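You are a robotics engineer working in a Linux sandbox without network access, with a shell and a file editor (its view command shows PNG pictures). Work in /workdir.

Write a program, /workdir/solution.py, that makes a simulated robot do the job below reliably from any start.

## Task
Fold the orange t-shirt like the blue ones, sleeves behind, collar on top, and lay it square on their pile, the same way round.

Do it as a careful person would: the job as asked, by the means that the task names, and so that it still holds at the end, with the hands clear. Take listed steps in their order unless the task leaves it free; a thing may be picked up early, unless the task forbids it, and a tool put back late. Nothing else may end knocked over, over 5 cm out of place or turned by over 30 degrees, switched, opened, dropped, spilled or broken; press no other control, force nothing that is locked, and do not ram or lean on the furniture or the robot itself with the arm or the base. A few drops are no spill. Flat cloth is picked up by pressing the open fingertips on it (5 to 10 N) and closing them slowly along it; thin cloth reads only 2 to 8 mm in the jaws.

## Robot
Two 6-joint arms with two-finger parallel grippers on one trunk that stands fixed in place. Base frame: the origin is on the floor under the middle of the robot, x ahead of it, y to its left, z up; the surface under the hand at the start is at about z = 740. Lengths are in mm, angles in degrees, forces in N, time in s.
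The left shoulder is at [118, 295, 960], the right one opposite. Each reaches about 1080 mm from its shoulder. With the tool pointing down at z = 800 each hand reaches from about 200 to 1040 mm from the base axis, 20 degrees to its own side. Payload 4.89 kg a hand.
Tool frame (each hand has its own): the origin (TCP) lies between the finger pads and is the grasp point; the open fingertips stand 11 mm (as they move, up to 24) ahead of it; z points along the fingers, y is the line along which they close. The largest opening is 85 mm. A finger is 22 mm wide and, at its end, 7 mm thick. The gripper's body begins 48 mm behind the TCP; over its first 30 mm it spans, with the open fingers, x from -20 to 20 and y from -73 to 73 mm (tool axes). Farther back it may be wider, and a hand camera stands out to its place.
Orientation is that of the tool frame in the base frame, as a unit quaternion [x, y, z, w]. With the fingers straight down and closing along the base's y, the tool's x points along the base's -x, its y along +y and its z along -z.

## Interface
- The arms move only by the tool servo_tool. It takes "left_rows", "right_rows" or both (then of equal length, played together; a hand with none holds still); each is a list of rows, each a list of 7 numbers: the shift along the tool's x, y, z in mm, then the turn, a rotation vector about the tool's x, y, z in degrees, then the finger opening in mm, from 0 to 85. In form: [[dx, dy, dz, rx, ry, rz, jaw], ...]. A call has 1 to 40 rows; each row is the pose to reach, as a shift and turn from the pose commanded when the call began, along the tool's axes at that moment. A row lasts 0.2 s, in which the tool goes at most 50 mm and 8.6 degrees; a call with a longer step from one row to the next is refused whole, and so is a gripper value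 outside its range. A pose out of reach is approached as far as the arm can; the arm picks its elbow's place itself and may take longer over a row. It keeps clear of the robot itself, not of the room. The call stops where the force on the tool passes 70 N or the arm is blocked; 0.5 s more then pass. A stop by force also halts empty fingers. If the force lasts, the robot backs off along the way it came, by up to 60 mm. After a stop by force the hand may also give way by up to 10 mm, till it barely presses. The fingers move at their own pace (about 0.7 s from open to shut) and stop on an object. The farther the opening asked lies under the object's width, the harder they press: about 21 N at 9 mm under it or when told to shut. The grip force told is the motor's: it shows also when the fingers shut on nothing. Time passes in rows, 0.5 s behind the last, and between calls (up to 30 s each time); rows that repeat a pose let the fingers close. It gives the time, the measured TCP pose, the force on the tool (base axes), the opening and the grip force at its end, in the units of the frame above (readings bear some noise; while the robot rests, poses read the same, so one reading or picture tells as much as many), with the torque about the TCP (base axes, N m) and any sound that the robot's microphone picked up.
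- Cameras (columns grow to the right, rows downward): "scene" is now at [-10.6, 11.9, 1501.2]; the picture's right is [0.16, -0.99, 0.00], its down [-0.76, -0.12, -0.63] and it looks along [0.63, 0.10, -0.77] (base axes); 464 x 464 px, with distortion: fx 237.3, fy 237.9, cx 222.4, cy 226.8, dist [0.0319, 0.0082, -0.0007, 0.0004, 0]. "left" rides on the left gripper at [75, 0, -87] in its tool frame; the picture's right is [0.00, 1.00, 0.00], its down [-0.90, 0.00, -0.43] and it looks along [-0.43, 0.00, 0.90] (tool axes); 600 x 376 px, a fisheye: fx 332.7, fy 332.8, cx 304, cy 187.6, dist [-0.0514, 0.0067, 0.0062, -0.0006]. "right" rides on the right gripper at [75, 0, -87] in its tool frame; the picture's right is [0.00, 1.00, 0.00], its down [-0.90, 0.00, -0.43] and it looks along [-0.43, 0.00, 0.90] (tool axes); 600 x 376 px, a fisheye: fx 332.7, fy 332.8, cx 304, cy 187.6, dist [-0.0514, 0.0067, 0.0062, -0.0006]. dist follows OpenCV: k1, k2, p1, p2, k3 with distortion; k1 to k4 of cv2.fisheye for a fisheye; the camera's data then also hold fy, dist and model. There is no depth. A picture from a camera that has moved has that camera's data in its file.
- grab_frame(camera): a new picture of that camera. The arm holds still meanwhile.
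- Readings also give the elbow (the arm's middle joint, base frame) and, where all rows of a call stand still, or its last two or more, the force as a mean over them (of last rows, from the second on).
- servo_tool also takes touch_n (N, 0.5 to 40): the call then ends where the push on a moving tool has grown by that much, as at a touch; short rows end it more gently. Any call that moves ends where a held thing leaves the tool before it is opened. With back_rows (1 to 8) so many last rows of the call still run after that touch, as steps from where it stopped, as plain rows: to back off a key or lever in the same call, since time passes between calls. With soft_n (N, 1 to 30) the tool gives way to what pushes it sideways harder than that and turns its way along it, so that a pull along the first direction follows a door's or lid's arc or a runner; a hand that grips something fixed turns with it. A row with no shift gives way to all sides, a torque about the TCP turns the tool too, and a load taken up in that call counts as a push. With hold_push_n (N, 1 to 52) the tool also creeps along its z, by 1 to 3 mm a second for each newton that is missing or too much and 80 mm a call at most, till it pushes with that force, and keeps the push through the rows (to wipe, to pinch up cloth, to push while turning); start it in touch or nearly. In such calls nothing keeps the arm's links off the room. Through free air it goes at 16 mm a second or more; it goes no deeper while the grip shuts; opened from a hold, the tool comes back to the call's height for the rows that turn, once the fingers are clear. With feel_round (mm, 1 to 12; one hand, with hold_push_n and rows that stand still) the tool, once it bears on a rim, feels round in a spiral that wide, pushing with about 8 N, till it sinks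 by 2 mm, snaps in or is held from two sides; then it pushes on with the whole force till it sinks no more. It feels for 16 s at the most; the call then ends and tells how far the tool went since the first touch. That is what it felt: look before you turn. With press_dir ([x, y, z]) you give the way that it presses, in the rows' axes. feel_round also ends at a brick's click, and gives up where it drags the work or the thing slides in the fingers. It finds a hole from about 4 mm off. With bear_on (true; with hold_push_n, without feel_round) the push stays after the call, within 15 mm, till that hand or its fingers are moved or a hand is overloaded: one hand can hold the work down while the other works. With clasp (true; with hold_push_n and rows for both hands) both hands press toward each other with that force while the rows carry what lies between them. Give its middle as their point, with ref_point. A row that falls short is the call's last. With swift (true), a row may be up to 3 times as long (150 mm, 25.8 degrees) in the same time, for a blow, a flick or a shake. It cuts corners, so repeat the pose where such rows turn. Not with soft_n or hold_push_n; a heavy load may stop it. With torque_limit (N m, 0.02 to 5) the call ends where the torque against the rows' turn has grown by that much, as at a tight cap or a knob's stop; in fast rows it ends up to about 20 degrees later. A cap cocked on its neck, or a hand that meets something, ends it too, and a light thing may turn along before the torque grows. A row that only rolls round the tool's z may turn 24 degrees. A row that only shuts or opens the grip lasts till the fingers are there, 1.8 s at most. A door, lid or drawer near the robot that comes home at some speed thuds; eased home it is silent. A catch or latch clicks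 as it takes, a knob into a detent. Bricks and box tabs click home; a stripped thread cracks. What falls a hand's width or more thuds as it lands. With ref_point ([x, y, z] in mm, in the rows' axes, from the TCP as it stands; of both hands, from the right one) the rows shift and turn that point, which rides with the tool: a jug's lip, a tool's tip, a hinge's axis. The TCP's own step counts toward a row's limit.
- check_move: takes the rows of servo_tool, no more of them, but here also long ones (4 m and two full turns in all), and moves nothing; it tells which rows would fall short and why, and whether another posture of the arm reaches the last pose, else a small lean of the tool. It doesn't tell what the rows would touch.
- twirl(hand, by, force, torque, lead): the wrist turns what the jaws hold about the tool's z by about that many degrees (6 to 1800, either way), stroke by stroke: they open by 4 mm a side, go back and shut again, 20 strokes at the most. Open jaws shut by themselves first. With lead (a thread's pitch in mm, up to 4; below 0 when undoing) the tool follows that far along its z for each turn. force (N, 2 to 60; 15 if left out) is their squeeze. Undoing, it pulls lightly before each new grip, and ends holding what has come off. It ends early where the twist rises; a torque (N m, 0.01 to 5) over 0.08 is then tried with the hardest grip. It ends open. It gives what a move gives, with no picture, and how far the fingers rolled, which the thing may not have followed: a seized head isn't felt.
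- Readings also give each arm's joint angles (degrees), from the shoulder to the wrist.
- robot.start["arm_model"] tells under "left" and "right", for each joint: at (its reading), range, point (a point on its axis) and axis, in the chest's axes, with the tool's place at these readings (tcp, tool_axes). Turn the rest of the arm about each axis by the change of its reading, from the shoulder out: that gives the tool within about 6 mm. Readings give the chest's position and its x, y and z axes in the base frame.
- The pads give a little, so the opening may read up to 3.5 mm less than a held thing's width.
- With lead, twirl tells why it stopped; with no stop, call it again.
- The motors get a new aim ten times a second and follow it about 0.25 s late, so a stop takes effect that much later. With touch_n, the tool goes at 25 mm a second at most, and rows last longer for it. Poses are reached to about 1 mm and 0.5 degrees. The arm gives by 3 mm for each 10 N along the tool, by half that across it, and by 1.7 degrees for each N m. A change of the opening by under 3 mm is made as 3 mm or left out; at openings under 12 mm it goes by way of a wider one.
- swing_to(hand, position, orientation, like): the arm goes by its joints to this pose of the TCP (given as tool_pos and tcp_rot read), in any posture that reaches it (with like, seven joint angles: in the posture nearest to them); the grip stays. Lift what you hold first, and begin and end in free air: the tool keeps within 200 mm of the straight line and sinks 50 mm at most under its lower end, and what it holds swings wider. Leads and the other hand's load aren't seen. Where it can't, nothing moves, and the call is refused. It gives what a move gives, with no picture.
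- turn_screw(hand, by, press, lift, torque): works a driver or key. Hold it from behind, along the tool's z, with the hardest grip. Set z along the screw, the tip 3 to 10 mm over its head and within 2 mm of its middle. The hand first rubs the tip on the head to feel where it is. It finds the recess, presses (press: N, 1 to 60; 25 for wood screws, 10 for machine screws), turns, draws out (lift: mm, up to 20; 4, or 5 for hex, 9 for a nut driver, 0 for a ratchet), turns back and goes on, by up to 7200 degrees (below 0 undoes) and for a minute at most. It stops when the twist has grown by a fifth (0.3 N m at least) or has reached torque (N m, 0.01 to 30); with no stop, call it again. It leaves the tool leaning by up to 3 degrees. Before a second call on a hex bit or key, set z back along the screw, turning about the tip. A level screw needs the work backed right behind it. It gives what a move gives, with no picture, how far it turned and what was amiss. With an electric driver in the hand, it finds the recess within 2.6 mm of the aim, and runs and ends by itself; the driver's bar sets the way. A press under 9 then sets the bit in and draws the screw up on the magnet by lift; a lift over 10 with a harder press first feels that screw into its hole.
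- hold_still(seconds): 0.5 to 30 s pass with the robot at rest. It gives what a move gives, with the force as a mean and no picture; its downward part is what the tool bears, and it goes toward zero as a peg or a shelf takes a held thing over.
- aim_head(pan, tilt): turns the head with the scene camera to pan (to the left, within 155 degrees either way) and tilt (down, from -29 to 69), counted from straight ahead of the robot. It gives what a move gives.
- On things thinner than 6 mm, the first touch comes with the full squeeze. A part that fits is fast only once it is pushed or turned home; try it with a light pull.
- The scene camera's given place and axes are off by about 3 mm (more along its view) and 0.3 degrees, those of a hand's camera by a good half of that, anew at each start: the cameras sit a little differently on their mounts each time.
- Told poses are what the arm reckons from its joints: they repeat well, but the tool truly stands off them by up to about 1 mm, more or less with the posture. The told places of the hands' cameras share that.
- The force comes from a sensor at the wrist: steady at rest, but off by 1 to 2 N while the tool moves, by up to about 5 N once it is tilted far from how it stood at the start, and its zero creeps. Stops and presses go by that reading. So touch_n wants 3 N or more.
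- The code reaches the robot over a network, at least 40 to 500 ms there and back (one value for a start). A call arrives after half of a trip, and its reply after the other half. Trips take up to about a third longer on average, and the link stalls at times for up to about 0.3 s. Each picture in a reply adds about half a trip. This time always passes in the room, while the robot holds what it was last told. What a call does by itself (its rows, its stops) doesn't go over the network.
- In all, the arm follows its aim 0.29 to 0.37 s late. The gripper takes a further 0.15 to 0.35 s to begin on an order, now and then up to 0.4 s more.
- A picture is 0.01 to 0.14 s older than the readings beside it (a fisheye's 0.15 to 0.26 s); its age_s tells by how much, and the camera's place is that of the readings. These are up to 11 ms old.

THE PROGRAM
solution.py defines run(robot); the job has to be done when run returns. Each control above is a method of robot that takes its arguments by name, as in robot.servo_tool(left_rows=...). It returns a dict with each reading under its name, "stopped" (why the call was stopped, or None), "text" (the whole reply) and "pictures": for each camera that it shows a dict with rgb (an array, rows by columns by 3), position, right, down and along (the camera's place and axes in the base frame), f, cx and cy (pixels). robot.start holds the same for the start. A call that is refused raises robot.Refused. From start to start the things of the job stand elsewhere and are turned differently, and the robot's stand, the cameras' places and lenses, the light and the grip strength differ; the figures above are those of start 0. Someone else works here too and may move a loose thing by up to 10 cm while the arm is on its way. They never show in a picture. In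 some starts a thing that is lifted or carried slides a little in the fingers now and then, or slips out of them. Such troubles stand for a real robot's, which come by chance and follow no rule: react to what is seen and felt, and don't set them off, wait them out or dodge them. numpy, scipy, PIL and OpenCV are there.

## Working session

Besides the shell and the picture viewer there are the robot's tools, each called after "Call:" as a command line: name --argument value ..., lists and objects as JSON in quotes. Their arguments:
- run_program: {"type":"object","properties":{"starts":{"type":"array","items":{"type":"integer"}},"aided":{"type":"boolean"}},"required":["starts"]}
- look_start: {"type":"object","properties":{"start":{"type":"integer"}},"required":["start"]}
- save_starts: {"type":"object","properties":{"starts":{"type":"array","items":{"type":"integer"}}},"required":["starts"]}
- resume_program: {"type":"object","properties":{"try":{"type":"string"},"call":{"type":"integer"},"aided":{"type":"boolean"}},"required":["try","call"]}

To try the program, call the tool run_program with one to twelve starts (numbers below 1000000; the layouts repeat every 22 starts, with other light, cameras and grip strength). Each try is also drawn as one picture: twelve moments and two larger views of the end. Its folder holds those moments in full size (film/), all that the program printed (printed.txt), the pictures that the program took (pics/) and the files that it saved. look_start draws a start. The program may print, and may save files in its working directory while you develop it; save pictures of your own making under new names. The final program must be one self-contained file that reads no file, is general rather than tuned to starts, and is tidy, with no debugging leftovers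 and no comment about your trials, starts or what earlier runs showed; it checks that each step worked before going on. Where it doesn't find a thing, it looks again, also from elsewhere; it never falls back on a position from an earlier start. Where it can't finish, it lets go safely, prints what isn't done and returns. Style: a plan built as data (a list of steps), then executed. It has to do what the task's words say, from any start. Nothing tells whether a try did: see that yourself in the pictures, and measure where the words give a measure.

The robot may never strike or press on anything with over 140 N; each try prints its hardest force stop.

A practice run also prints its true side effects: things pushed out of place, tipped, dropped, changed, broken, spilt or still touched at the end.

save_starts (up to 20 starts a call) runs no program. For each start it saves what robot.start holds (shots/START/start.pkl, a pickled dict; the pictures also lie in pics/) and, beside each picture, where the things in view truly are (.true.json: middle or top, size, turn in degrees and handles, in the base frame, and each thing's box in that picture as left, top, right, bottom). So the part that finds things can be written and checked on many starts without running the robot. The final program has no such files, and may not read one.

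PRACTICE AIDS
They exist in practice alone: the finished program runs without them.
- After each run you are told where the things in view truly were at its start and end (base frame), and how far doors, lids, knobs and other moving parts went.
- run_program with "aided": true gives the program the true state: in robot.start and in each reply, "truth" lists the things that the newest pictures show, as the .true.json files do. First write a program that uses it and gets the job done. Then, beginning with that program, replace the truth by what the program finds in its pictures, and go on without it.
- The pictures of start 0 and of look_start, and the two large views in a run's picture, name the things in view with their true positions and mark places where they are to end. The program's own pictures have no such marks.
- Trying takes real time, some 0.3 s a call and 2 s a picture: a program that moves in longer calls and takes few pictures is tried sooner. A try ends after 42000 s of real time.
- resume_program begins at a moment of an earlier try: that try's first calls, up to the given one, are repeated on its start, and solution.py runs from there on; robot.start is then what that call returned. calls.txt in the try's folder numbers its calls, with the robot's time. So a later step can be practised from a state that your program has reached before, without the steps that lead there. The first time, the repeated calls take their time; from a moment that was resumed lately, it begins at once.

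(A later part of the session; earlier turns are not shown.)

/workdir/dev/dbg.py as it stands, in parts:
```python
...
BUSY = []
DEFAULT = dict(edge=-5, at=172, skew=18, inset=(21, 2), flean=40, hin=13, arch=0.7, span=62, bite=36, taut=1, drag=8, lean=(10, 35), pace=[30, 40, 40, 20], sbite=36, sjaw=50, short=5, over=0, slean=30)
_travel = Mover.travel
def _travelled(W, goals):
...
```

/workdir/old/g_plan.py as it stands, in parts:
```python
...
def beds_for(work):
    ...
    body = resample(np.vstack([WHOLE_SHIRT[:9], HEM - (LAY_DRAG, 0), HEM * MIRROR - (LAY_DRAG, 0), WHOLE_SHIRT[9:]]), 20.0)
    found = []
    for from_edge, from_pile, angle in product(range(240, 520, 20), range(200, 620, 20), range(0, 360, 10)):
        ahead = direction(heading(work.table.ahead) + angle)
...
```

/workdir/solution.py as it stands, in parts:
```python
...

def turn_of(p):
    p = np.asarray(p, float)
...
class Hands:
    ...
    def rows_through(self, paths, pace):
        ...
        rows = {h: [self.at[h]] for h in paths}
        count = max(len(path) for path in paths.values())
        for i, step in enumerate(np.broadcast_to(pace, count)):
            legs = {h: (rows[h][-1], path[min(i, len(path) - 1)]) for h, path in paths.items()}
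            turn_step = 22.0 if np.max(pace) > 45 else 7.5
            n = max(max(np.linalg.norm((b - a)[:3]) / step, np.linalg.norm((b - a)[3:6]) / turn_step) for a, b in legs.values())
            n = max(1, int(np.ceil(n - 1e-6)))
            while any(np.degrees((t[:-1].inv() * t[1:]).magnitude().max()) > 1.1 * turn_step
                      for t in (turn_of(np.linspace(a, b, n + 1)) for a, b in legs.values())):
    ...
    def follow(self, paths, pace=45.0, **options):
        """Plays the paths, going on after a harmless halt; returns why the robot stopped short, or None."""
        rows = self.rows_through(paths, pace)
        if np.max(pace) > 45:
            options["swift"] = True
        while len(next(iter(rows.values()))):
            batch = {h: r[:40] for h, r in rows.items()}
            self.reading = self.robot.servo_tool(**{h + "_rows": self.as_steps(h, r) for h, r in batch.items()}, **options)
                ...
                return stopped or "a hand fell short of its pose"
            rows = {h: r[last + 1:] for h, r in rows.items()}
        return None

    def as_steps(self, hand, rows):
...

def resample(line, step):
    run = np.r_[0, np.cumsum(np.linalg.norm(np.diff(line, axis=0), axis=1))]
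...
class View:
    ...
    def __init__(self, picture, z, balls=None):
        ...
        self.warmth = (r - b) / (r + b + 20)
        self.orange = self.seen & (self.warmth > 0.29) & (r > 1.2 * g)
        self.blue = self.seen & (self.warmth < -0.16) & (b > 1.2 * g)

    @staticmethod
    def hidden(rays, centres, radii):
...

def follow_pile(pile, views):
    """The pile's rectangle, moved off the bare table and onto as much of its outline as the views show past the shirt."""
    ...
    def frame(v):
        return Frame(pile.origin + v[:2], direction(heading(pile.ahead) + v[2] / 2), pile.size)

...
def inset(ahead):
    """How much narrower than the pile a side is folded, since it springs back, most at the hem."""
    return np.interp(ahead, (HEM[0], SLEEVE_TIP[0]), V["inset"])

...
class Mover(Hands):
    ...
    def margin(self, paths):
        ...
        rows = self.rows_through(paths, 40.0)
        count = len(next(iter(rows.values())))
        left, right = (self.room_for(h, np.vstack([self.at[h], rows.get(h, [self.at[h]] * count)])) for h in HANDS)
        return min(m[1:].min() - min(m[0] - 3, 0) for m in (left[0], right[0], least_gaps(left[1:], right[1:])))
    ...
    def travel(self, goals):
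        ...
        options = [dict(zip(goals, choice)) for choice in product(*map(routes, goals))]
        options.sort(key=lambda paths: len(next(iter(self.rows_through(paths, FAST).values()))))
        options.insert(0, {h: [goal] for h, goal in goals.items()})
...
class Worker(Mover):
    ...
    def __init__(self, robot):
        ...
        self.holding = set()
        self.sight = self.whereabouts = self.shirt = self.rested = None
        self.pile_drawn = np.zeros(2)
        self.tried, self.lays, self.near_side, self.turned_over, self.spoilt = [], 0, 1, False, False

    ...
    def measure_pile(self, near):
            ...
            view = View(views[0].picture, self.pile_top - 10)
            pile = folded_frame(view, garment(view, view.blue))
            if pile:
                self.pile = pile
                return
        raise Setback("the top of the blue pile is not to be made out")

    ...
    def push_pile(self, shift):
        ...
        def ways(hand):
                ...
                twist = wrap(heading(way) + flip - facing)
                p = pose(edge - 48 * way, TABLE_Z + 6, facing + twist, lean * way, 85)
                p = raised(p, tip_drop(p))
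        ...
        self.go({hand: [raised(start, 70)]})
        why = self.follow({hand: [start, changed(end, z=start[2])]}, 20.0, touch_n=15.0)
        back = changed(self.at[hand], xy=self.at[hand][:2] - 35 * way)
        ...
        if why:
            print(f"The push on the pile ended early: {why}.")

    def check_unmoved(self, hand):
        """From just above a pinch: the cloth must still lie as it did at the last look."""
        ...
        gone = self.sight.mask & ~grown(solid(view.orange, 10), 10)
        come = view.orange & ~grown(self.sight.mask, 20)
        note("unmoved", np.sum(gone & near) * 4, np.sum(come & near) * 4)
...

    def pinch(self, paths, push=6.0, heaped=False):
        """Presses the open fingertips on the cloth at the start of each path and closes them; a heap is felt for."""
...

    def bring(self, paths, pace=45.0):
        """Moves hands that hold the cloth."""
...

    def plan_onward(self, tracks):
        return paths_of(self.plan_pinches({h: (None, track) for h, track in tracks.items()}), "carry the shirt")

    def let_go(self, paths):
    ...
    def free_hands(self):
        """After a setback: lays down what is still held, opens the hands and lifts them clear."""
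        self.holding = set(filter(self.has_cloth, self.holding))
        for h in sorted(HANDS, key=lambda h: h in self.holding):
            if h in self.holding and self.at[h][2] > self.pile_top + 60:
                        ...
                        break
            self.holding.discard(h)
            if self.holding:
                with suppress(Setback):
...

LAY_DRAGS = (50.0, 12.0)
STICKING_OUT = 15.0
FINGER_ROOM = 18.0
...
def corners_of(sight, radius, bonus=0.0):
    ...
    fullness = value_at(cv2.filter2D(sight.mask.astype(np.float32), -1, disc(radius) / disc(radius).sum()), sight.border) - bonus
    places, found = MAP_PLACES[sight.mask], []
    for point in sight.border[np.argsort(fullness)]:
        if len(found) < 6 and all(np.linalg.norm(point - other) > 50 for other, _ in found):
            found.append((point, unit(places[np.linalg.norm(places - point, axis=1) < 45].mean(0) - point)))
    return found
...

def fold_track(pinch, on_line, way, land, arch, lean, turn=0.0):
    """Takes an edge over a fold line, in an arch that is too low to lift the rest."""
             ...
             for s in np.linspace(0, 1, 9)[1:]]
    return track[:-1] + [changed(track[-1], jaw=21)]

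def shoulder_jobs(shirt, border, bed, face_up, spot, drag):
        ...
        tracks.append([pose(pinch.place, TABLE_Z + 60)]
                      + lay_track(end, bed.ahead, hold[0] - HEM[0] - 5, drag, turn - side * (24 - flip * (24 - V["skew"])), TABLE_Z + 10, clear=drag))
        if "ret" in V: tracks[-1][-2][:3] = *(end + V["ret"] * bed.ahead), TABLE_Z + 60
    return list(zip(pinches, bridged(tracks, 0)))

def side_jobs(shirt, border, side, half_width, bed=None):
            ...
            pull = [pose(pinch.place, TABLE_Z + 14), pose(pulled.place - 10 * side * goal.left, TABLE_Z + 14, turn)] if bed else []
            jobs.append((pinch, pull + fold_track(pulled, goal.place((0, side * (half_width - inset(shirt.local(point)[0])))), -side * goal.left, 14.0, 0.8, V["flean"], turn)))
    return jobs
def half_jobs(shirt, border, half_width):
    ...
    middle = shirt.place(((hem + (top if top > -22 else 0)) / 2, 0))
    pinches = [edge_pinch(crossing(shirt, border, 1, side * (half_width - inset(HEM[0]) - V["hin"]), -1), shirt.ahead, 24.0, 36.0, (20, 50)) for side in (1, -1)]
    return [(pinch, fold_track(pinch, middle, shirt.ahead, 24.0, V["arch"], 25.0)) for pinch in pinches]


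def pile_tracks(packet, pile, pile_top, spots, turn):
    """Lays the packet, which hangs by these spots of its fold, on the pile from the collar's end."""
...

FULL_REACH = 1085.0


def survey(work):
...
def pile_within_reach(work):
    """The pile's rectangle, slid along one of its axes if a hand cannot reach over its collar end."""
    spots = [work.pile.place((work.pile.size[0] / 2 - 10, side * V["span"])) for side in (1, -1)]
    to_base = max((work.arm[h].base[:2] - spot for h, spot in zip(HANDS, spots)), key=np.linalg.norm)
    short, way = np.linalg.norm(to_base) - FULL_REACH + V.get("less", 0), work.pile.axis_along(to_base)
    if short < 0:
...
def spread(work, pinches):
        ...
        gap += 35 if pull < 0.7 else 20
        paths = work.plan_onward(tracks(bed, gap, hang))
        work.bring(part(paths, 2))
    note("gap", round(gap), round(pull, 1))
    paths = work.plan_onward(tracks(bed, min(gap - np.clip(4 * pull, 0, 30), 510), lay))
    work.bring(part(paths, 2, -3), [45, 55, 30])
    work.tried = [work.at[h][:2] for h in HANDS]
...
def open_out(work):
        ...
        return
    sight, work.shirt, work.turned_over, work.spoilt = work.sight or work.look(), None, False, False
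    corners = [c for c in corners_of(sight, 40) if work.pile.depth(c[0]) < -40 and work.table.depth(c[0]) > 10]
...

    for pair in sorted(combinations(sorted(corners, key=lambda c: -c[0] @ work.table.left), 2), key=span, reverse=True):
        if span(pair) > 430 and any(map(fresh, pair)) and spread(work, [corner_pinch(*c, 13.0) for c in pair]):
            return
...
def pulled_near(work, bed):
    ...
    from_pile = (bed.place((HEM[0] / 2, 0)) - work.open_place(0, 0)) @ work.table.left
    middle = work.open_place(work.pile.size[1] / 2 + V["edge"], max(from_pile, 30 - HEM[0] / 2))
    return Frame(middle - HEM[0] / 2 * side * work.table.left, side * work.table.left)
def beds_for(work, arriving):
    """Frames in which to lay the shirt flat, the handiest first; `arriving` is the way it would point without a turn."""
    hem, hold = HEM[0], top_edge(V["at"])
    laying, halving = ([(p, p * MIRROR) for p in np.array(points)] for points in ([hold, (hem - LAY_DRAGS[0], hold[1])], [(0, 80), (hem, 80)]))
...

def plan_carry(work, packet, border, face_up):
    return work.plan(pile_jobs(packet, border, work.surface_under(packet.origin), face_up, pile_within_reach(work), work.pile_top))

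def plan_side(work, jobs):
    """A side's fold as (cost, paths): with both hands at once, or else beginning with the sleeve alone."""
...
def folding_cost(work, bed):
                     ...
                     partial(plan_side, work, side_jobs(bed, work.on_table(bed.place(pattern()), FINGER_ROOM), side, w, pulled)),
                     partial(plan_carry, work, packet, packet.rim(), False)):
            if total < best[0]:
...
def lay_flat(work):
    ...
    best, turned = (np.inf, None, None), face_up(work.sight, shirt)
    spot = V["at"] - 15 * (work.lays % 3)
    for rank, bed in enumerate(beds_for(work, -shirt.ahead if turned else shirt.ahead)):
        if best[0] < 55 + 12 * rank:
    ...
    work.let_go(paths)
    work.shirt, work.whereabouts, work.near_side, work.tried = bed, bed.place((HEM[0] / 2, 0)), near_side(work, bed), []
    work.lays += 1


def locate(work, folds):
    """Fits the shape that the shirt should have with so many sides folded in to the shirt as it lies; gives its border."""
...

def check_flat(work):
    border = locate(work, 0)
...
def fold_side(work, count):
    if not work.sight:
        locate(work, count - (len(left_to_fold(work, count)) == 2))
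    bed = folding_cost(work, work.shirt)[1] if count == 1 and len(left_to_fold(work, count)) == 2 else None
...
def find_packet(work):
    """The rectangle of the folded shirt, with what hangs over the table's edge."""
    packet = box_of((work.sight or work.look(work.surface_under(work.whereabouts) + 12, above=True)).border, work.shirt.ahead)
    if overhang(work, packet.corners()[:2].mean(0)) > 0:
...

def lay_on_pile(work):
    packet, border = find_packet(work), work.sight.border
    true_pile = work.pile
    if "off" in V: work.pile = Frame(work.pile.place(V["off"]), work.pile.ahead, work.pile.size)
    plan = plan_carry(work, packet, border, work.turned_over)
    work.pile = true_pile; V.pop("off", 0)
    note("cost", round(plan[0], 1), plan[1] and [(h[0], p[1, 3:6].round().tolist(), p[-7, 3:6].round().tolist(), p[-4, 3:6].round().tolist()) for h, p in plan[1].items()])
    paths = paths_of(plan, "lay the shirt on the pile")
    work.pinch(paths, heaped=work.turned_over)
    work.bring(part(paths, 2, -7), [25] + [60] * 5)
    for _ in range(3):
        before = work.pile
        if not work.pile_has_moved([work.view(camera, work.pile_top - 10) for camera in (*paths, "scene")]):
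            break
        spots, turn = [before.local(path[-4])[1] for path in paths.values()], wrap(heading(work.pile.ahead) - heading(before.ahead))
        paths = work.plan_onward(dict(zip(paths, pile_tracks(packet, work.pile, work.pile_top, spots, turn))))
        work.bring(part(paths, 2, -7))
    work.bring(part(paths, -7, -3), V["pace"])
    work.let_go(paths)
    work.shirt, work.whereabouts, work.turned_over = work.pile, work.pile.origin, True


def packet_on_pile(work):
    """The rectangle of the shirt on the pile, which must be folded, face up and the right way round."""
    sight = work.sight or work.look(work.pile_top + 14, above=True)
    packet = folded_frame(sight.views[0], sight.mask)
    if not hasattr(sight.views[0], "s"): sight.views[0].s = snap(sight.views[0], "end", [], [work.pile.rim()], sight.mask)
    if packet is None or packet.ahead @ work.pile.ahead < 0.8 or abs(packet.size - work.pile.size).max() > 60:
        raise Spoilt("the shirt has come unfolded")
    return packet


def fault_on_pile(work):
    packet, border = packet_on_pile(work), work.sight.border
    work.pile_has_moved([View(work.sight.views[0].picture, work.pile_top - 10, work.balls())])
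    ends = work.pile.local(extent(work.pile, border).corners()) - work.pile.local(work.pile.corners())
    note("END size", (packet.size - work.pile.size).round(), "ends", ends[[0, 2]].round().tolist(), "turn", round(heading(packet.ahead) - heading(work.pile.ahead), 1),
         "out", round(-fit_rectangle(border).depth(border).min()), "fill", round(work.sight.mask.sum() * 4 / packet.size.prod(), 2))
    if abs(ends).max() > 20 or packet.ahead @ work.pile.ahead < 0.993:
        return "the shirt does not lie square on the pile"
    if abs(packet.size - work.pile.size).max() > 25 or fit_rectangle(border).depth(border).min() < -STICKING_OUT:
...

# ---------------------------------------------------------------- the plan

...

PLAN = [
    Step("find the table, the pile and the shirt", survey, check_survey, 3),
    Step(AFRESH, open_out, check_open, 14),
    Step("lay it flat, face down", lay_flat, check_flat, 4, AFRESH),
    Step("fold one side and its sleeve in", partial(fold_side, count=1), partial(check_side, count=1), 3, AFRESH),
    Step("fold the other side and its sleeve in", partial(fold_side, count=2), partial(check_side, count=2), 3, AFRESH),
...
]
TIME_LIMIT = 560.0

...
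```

```bash
cd /workdir && mkdir -p old13 && cp dev/[a-g]_*.py dev/dbg.py old13/ && cat > /tmp/ed.py <<'E'
exec(open('/workdir/dev/sub.py').read())
# a_base
sub('a_base','''        rows = self.rows_through(paths, pace)
        if np.max(pace) > 45:
            options["swift"] = True
        while len(next(iter(rows.values()))):
''','''        rows = self.rows_through(paths, pace)
        if np.max(pace) > 45:
            options["swift"] = True
        while True:
''')
sub('a_base','''            rows = {h: r[last + 1:] for h, r in rows.items()}
        return None
''','''            if last + 1 == length_of(rows):
                return None
            rows = self.rows_through({h: r[last + 1:] for h, r in rows.items()}, np.max(pace))
''')
sub('a_base','''def turn_of(p):''','''def length_of(paths):
    return max(map(len, paths.values()))


def turn_of(p):''')
sub('a_base','''        count = max(len(path) for path in paths.values())
        for i, step in enumerate(np.broadcast_to(pace, count)):
            legs = {h: (rows[h][-1], path[min(i, len(path) - 1)]) for h, path in paths.items()}
            turn_step = 22.0 if np.max(pace) > 45 else 7.5
''','''        turn_step = 22.0 if np.max(pace) > 45 else 7.5
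        for i, step in enumerate(np.broadcast_to(pace, length_of(paths))):
            legs = {h: (rows[h][-1], path[min(i, len(path) - 1)]) for h, path in paths.items()}
''')
sub('d_move','''        count = len(next(iter(rows.values())))
''','')
sub('d_move','[self.at[h]] * count)','[self.at[h]] * length_of(rows))')
sub('d_move','len(next(iter(self.rows_through(paths, FAST).values())))','length_of(self.rows_through(paths, FAST))')
# b_see
sub('b_see','''        self.orange = self.seen & (self.warmth > 0.29) & (r > 1.2 * g)
''','''        self.orange = self.seen & (self.warmth > 0.29) & (r > 1.2 * g)
        if self.orange.any():
            self.orange &= self.warmth > 0.53 * np.median(self.warmth[self.orange])
''')
sub('b_see','direction(heading(pile.ahead) + v[2] / 2), pile.size)','direction(heading(pile.ahead) + 25 * np.tanh(v[2] / 50)), pile.size)')
sub('b_see','''def follow_pile(''','''def print_place(view, mask, frame):
    """How far the print of a folded shirt lies from the collar's end, and how far to the left of the middle."""
    low, high = np.percentile(frame.local(MAP_PLACES[ink(view, mask)]), (2, 98), axis=0)
    return np.array([frame.size[0] / 2 - high[0], (low[1] + high[1]) / 2])


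def follow_pile(''')
sub('c_shirt','V["inset"]','(23, 3)')
# e_work
sub('e_work','''        self.sight = self.whereabouts = self.shirt = self.rested = None
''','''        self.sight = self.whereabouts = self.shirt = self.rested = self.pile_print = None
''')
sub('e_work','self.turned_over, self.spoilt','self.on_pile, self.spoilt')
sub('e_work','''            pile = folded_frame(view, garment(view, view.blue))
            if pile:
                self.pile = pile
                return
''','''            mask = garment(view, view.blue)
            pile = mask is not None and folded_frame(view, mask)
            if pile:
                self.pile, self.pile_print = pile, print_place(view, mask, pile)
                return
''')
sub('e_work','TABLE_Z + 6, facing + twist','TABLE_Z + 4, facing + twist')
sub('e_work','touch_n=15.0','touch_n=30.0')
sub('fake',"== 15:","== 30:")
sub('e_work','''        why = self.follow({hand: [start, changed''','''        self.follow({hand: [start, changed''')
sub('e_work','''        if why:
            print(f"The push on the pile ended early: {why}.")
''','')
sub('e_work','come = view.orange & ~grown','come = view.orange & (view.warmth > 0.45) & ~grown')
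cut('e_work','    def pinch(self, paths','    def bring(','''    def pinch(self, paths, heaped=False):
        """Presses the open fingertips on the cloth at the start of each path and closes them; a heap is felt for."""
        poses = {h: path[1] for h, path in paths.items() if h not in self.holding}
        self.travel({h: paths[h][0] if h in paths else ASIDE[h] for h in HANDS if h not in self.holding})
        for h in poses:
            self.check_unmoved(h)
        inward = {h: way_into(self.sight.mask, p[:2]) for h, p in poses.items()}
        self.sight, zero = None, {h: self.force(h)[2] for h in poses}
        if heaped:
            self.follow({h: [p] for h, p in poses.items()}, 10.0, touch_n=6.0)
            poses = {h: self.at[h] for h in poses}
        for push in (6.0, 9.0, 9.0):
            self.go({h: [raised(p, 24), raised(p, 8), p] for h, p in poses.items()})
            pressed = {h: raised(p, np.clip((self.force(h)[2] - zero[h] - push) / 2.1, -3, 10)) for h, p in poses.items()}
            if self.follow({h: [p, changed(p, jaw=0)] for h, p in pressed.items()}):
                self.go({h: [changed(p, jaw=0)] for h, p in pressed.items()})
            self.holding |= {h for h in poses if self.has_cloth(h)}
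            poses = {h: changed(p, xy=p[:2] + 9 * inward[h]) for h, p in poses.items() if h not in self.holding}
            if not poses:
                return
            self.go({h: [raised(self.at[h], 24), raised(p, 24)] for h, p in poses.items()})
        raise Setback("the fingers caught no cloth")

''')
sub('e_work','''        self.holding = set(filter(self.has_cloth, self.holding))
''','''        self.holding = set(filter(self.has_cloth, self.holding))
''')
sub('e_work','''            self.holding.discard(h)
''','''            if h in self.holding:
                self.holding.remove(h)
                self.tried, self.sight = self.tried[-1:] + [self.at[h][:2]], None
''')
sub('b_see','''def resample(line''','''def way_into(mask, place):
    """From a place near the border of a mask, the direction in which most of it lies."""
    rays = MAP_PLACES[mask] - place
    return unit(rays[np.linalg.norm(rays, axis=1) < 45].sum(0))


def resample(line''')
# f_jobs
sub('f_jobs','''    places, found = MAP_PLACES[sight.mask], []
''','''    found = []
''')
sub('f_jobs','unit(places[np.linalg.norm(places - point, axis=1) < 45].mean(0) - point)','way_into(sight.mask, point)')
sub('f_jobs','''LAY_DRAGS = (50.0, 12.0)
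''','''SHOULDER_SPOTS = (172.0, 160.0, 148.0)
FOLD_SPOT = 60.0
LAY_DRAGS = (50.0, 12.0)
''')
sub('f_jobs','def fold_track(pinch, on_line, way, land, arch, lean, turn=0.0):','def fold_track(pinch, on_line, way, land, arch, lean, jaw, turn=0.0):')
sub('f_jobs','changed(track[-1], jaw=21)','changed(track[-1], jaw=jaw)')
sub('f_jobs','0.8, V["flean"], turn)','0.8, 40.0, V["sidejaw"], turn)')
sub('f_jobs','V["hin"]','13'); sub('f_jobs','V["arch"], 25.0)','0.7, V["hlean"], V["halfjaw"])')
sub('f_jobs','side * (24 - flip * (24 - V["skew"]))','side * (24 - 6 * flip)')
sub('f_jobs','''        if "ret" in V: tracks[-1][-2][:3] = *(end + V["ret"] * bed.ahead), TABLE_Z + 60
''','')
cut('f_jobs','def pile_tracks(',None,'''def pile_tracks(packet, pile, pile_top, sides, turn):
    """Lays the packet, which hangs by its fold, on the pile from the collar's end; a track for each of these sides."""
    ends = [pile.place((17 - packet.size[0] / 2, side * (FOLD_SPOT + 1) + 4)) for side in sides]
    return [lay_track(end, -pile.ahead, packet.size[0] - 28, 8.0, turn, pile_top + 17, (10, 35), 30.0) for end in ends]


def pile_jobs(packet, border, pile, pile_top):
    """Takes the packet by its fold and turns it over onto the pile."""
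    depth, turn = packet.size[0] - 20, wrap(heading(pile.ahead) - heading(-packet.ahead))
    lift = (0.05, TABLE_Z + 50), (0.45, TABLE_Z + 0.9 * depth), (0.7, pile_top + depth + 30)
    pinches = [edge_pinch(crossing(packet, border, 1, side * FOLD_SPOT, -1), packet.ahead, 36.0, 50.0, (10,)) for side in (-1, 1)]
    tracks = [[pose(pinch.place + share * depth * packet.ahead, height) for share, height in lift] + track
              for pinch, track in zip(pinches, pile_tracks(packet, pile, pile_top, (1, -1), turn))]
    return list(zip(pinches, bridged(tracks, 2)))


''')
# g_plan
sub('g_plan','side * V["span"]','side * FOLD_SPOT'); sub('g_plan',' + V.get("less", 0)','')
sub('g_plan','V["edge"]','-5'); sub('g_plan','work.pile.size[1] / 2 + -5','work.pile.size[1] / 2 - 5')
sub('g_plan','top_edge(V["at"])','top_edge(SHOULDER_SPOTS[0])')
sub('g_plan','''    spot = V["at"] - 15 * (work.lays % 3)
''','''    spot = SHOULDER_SPOTS[work.lays % len(SHOULDER_SPOTS)]
    work.lays += 1
''')
sub('g_plan','''near_side(work, bed), []
    work.lays += 1
''','''near_side(work, bed), []
''')
sub('g_plan','''    paths = work.plan_onward(tracks(bed, min(gap - np.clip(4 * pull, 0, 30), 510), lay))
''','''    gap = min(gap - np.clip(4 * pull, 0, 30), 510)
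    paths = work.plan_onward(*(tracks(bed, gap - slack, lay) for slack in (0, 12, 30, 60)))
''')
sub('g_plan','''        paths = work.plan_onward(tracks(bed, gap, hang))
''','''        paths = work.plan_onward(tracks(bed, gap, hang))
''')
sub('e_work','''    def plan_onward(self, tracks):
        return paths_of(self.plan_pinches({h: (None, track) for h, track in tracks.items()}), "carry the shirt")
''','''    def plan_onward(self, *choices):
        """Paths for hands that hold the cloth, along the first set of tracks that is within reach."""
        for tracks in choices:
            plan = self.plan_pinches({h: (None, track) for h, track in tracks.items()})
            if plan[1]:
                break
        return paths_of(plan, "carry the shirt")
''')
sub('g_plan','work.shirt, work.turned_over, work.spoilt','work.shirt, work.on_pile, work.spoilt')
sub('g_plan','''    for pair in sorted(combinations(sorted(corners, key=lambda c: -c[0] @ work.table.left), 2), key=span, reverse=True):
        if span(pair) > 430 and any(map(fresh, pair)) and spread(''','''    half_open = sight.mask.sum() * CELL**2 > 0.55 * cv2.contourArea(WHOLE_SHIRT.astype(np.float32))
    note("area", sight.mask.sum() * 4, half_open)
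    for pair in sorted(combinations(sorted(corners, key=lambda c: -c[0] @ work.table.left), 2), key=span, reverse=True):
        if half_open and span(pair) > 430 and any(map(fresh, pair)) and spread(''')
cut('g_plan','def plan_carry(','def plan_side(','''def plan_carry(work, packet, border):
    return work.plan(pile_jobs(packet, border, pile_within_reach(work), work.pile_top))


''')
sub('g_plan','packet.rim(), False))','packet.rim()))')
cut('g_plan','def locate(','def check_flat(','''def locate(work, *folds):
    """Fits the pattern, with one of these numbers of sides folded in, to the shirt as it lies; gives its border."""
    border, w, fits = (work.sight or work.look()).border, work.pile.size[1] / 2, []
    for count in folds:
        shape = pattern(*[w if count > 0 else np.inf, w if count > 1 else np.inf][::work.near_side])
        frame = fit_pattern(border, shape, work.shirt.ahead, work.on_table)
        fits.append((np.percentile(misses(border, work.on_table(frame.place(resample(shape, 8.0)))), 60), frame))
    misfit, work.shirt = min(fits, key=lambda fit: fit[0])
    if misfit > 16:
        raise Spoilt("the shirt has lost its shape")
    return border


''')
sub('g_plan','locate(work, count - (len(left_to_fold(work, count)) == 2))','locate(work, count - 1, count)')
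sub('g_plan','work.look(work.surface_under(work.whereabouts) + 12, above=True)','work.look(TABLE_Z + 12, above=True)')
cut('g_plan','def lay_on_pile(','# ---------------------------------------------------------------- the plan','''def lay_on_pile(work):
    if work.on_pile:
        return
    packet = find_packet(work)
    plan = plan_carry(work, packet, work.sight.border)
    note("cost", round(plan[0], 1), plan[1] and [(h[0], p[1, 3:6].round().tolist(), p[-7, 3:6].round().tolist(), p[-4, 3:6].round().tolist()) for h, p in plan[1].items()])
    paths = paths_of(plan, "lay the shirt on the pile")
    sides = [np.sign(work.pile.local(path[-4])[1]) for path in paths.values()]
    work.pinch(paths)
    work.bring(part(paths, 2, -7), [25] + [60] * 5)
    for _ in range(3):
        before = work.pile
        if not work.pile_has_moved([work.view(camera, work.pile_top - 10) for camera in (*paths, "scene")]):
            break
        turn = wrap(heading(work.pile.ahead) - heading(before.ahead))
        paths = work.plan_onward(dict(zip(paths, pile_tracks(packet, work.pile, work.pile_top, sides, turn))))
        work.bring(part(paths, 2, -7))
    work.bring(part(paths, -7, -3), [30, 40, 40, 20])
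    work.let_go(paths)
    work.whereabouts, work.on_pile = work.pile.origin, True


def packet_on_pile(work):
    """The rectangle of the shirt on the pile, which must show its print."""
    sight = work.sight or work.look(work.pile_top + 14, above=True)
    packet = folded_frame(sight.views[0], sight.mask)
    snap(sight.views[0], "end", [], [work.pile.rim()], sight.mask)
    if packet is None:
        raise Spoilt("the shirt does not lie face up")
    return packet


def check_on_pile(work):
    """Compares the shirt with the blue ones, whose rounded ends measure a little short."""
    packet, sight = packet_on_pile(work), work.sight
    work.pile_has_moved([View(sight.views[0].picture, work.pile_top - 10, work.balls())])
    model = Frame(work.pile.origin, work.pile.ahead, work.pile.size + (12, 2))
    edges = model.local(extent(model, sight.border).corners()) - model.local(model.corners())
    down, aside = print_place(sight.views[0], sight.mask, packet) - work.pile_print
    note("END size", (packet.size - model.size).round(), "ends", edges[[0, 2]].round().tolist(), "turn", round(heading(packet.ahead) - heading(work.pile.ahead), 1), "out", round(-fit_rectangle(sight.border).depth(sight.border).min()), "fill", round(sight.mask.sum() * 4 / packet.size.prod(), 2), "print", round(down), round(aside))
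    if abs(edges).max() > NEAT or abs(wrap(heading(packet.ahead) - heading(model.ahead))) > 6:
        raise Spoilt("the shirt does not lie square on the pile")
    if abs(packet.size - model.size).max() > NEAT or fit_rectangle(sight.border).depth(sight.border).min() < -STICKING_OUT:
        raise Spoilt("the shirt has not kept its shape")
    if down > STICKING_OUT or abs(aside) > STICKING_OUT:
        raise Spoilt("the collar is not in the middle of the top edge")


def put_pile_back(work):
    """Undoes the pushes on the pile; where the shirt covers the pile, the shirt shows how far it went."""
    if np.linalg.norm(work.pile_drawn) < NEAT:
        return
    before, way = work.pile, work.pile.axis_along(work.pile_drawn)
    shift = -(work.pile_drawn @ way) * way
    if work.on_pile:
        packet, work.whereabouts = packet_on_pile(work), before.origin + shift
        work.push_pile(shift)
        moved = packet_on_pile(work)
        work.pile = Frame(moved.place(packet.local(before.origin)), packet.axes @ before.ahead @ moved.axes, before.size)
    else:
        work.push_pile(shift)
        work.measure_pile(before.origin + shift)
    work.pile_drawn += work.pile.origin - before.origin
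    note("back", work.pile_drawn.round())


def check_pile_back(work):
    if np.linalg.norm(work.pile_drawn) >= NEAT:
        raise Setback("the pile is not back in its place")
    if work.on_pile:
        check_on_pile(work)


''')
sub('g_plan','''FULL_REACH = 1085.0
''','''FULL_REACH = 1085.0
NEAT = 20.0
''')
cut('g_plan','PLAN = [',None,'''PLAN = [
    Step("find the table, the pile and the shirt", survey, check_survey, 3),
    Step(AFRESH, open_out, check_open, 25),
    Step("have the pile in its own place", put_pile_back, check_pile_back, 4),
    Step("lay the shirt flat, face down", lay_flat, check_flat, 4, AFRESH),
    Step("fold one side and its sleeve in", partial(fold_side, count=1), partial(check_side, count=1), 3, AFRESH),
    Step("fold the other side and its sleeve in", partial(fold_side, count=2), partial(check_side, count=2), 3, AFRESH),
    Step("fold the shirt in half", fold_in_half, check_packet, 3, AFRESH),
    Step("have the pile within reach of both hands", draw_pile_near, check_reach, 4),
    Step("lay the shirt square on the pile, collar on top", lay_on_pile, check_on_pile, 3, AFRESH),
    Step("leave the pile where it stood", put_pile_back, check_pile_back, 4, AFRESH),
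]
LAST_FRESH_START, TIME_LIMIT = 300.0, 520.0


def run(robot):
    robot = dev_start(robot)
    work, names, index, tries = Worker(robot), [step.name for step in PLAN], 0, 0
    while index < len(PLAN):
        step = PLAN[index]
        try:
            step.action(work)
            step.check(work)
            dev_spoil(index)
            index, tries = index + 1, 0
        except (Setback, robot.Refused) as setback:
            print(f"Setback ({step.name}): {setback}.")
            note("SETBACK", setback)
            work.free_hands()
            tries += 1
            stuck = tries == step.tries or isinstance(setback, Spoilt) and step.resume_at
            if stuck and step.resume_at and work.reading["t"] < LAST_FRESH_START:
                index, tries, work.spoilt, work.sight = names.index(step.resume_at), 0, True, None
            elif stuck or work.reading["t"] > TIME_LIMIT:
                with suppress(Setback, robot.Refused):
                    put_pile_back(work)
                print("Not done:", "; ".join(names[index:]))
                return
''')
cut('dbg','DEFAULT = dict(','_travel = ','''DEFAULT = dict(sidejaw=24, halfjaw=36, hlean=25)
def dev_start(robot):
    global V
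    V = dict(DEFAULT, **VARIANTS.get(round(robot.start["pictures"]["scene"]["f"], 1), {})); note(V); return Spy(robot)
def dev_spoil(index):
    if V.get("spoil") == index: V.pop("spoil"); raise Spoilt("on purpose")
''')
E
python3 /tmp/ed.py && python3 dev/mk.py g_plan "{}" && grep -n 'V\[\|V\.get' solution.py | cut -c1-90; time timeout 560 bash dev/dryall.sh 10 2 3 0 | sort -k2 -n; grep "END\|area" /tmp/w{10,0}/log.txt
```

```text
1075:            jobs.append((pinch, pull + fold_track(pulled, goal.place((0, side * (half
1084:    return [(pinch, fold_track(pinch, middle, shirt.ahead, 24.0, 0.7, V["hlean"], V["
1184:    if V.get("spoil") == index: V.pop("spoil"); raise Spoilt("on purpose")
== 0:   bed [592. 441.] 100 8.4 73.6 False n=2 | 5 4 47 17    SETBACK the collar is not in the middle of the top edge    SETBACK the shirt has been moved | #439 116s t=525.3
== 2:   bed [884. 331.] 70 22.9 98.2 False n=4 | 3 4 23 23    SETBACK the collar is not in the middle of the top edge    SETBACK the collar does not lie open yet | #448 146s t=528.2
== 3:   bed [842. 327.] 70 19.3 91.2 False n=4 | 3 4 17 20    SETBACK the collar is not in the middle of the top edge    SETBACK the collar does not lie open yet | #449 166s t=547.4
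== 10:   bed [ 667. -483.] -125 73.9 351.9 False n=25 | 14 170 49 21    SETBACK the collar is not in the middle of the top edge    SETBACK the collar does not lie open yet | #166 74s t=173.4
/tmp/w10/log.txt:   area 28660 False
/tmp/w10/log.txt:   END size [-1. -3.] ends [[5.0, -3.0], [6.0, -0.0]] turn -0.0 out 5 fill 0.97 print 48 0
/tmp/w10/log.txt:   area 43296 False
/tmp/w10/log.txt:   area 49012 False
/tmp/w10/log.txt:   area 12916 False
/tmp/w10/log.txt:   area 12916 False
/tmp/w10/log.txt:   area 12916 False
/tmp/w10/log.txt:   area 12916 False
/tmp/w10/log.txt:   area 12916 False
/tmp/w10/log.txt:   area 12916 False
/tmp/w10/log.txt:   area 12916 False
/tmp/w10/log.txt:   area 12916 False
/tmp/w10/log.txt:   area 12916 False
/tmp/w10/log.txt:   area 12916 False
/tmp/w10/log.txt:   area 12916 False
/tmp/w10/log.txt:   area 12916 False
/tmp/w10/log.txt:   area 12916 False
/tmp/w10/log.txt:   area 12916 False
/tmp/w10/log.txt:   area 12916 False
/tmp/w10/log.txt:   area 12916 False
/tmp/w10/log.txt:   area 12916 False
/tmp/w10/log.txt:   area 12916 False
/tmp/w10/log.txt:   area 12916 False
/tmp/w10/log.txt:   area 12916 False
/tmp/w10/log.txt:   area 12916 False
/tmp/w10/log.txt:   area 12916 False
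/tmp/w10/log.txt:   area 12916 False
/tmp/w0/log.txt:   area 28712 False
/tmp/w0/log.txt:   END size [ -2. -17.] ends [[4.0, -6.0], [6.0, 12.0]] turn -0.1 out 6 fill 0.98 print 47 0
/tmp/w0/log.txt:   area 45400 False
/tmp/w0/log.txt:   area 45416 False
/tmp/w0/log.txt:   area 45484 False
/tmp/w0/log.txt:   area 45960 False
/tmp/w0/log.txt:   area 45980 False
/tmp/w0/log.txt:   area 45864 False
/tmp/w0/log.txt:   area 45904 False
/tmp/w0/log.txt:   area 45824 False
/tmp/w0/log.txt:   area 45880 False
/tmp/w0/log.txt:   area 45832 False
/tmp/w0/log.txt:   area 45828 False
/tmp/w0/log.txt:   area 45832 False
/tmp/w0/log.txt:   area 45796 False
/tmp/w0/log.txt:   area 45776 False
/tmp/w0/log.txt:   area 45744 False
real	4m23.976s
user	8m3.856s
sys	0m14.038s
```

```bash
cd /workdir; ls; ls dev; wc -l dev/*.py solution.py; cat dev/mk.py
```

```text
dev
old
old11
old12
old13
pics
runs
shots
solution.py
start0
a_base.py
b_see.py
brute.py
c_shirt.py
cam.py
d_move.py
dbg.py
dry.sh
dryall.sh
e1.py
e2.py
e3.py
e4.py
e5.py
e6.py
e_work.py
ends.py
f_jobs.py
fake.py
g_plan.py
lib.py
m1.py
m2.py
mk.py
replay.sh
sheet.py
sub.py
tables.pkl
v10.txt
v6.txt
v7.txt
v8.txt
v9.txt
xlib.py
zoom.py
   233 dev/a_base.py
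   262 dev/b_see.py
    10 dev/brute.py
    79 dev/c_shirt.py
    28 dev/cam.py
   185 dev/d_move.py
    90 dev/dbg.py
    18 dev/e1.py
    51 dev/e2.py
    38 dev/e3.py
   131 dev/e4.py
     7 dev/e5.py
   112 dev/e6.py
   240 dev/e_work.py
    11 dev/ends.py
   103 dev/f_jobs.py
   111 dev/fake.py
   492 dev/g_plan.py
    14 dev/lib.py
    13 dev/m1.py
    13 dev/m2.py
     5 dev/mk.py
    11 dev/sheet.py
     5 dev/sub.py
    52 dev/xlib.py
    20 dev/zoom.py
  1685 solution.py
  4019 total
import sys,pickle
# mk.py eN 'dict of start -> params'
V={round(pickle.load(open(f'/workdir/shots/{s}/start.pkl','rb'))['pictures']['scene']['f'],1):v for s,v in eval(sys.argv[2]).items()}
src=''.join(open(f'/workdir/dev/{n}.py').read() for n in ('a_base','b_see','c_shirt','d_move','e_work','f_jobs','dbg'))+f'VARIANTS={V}\n'+open(f'/workdir/dev/{sys.argv[1]}.py').read()
open('/workdir/solution.py','w').write(src)
```

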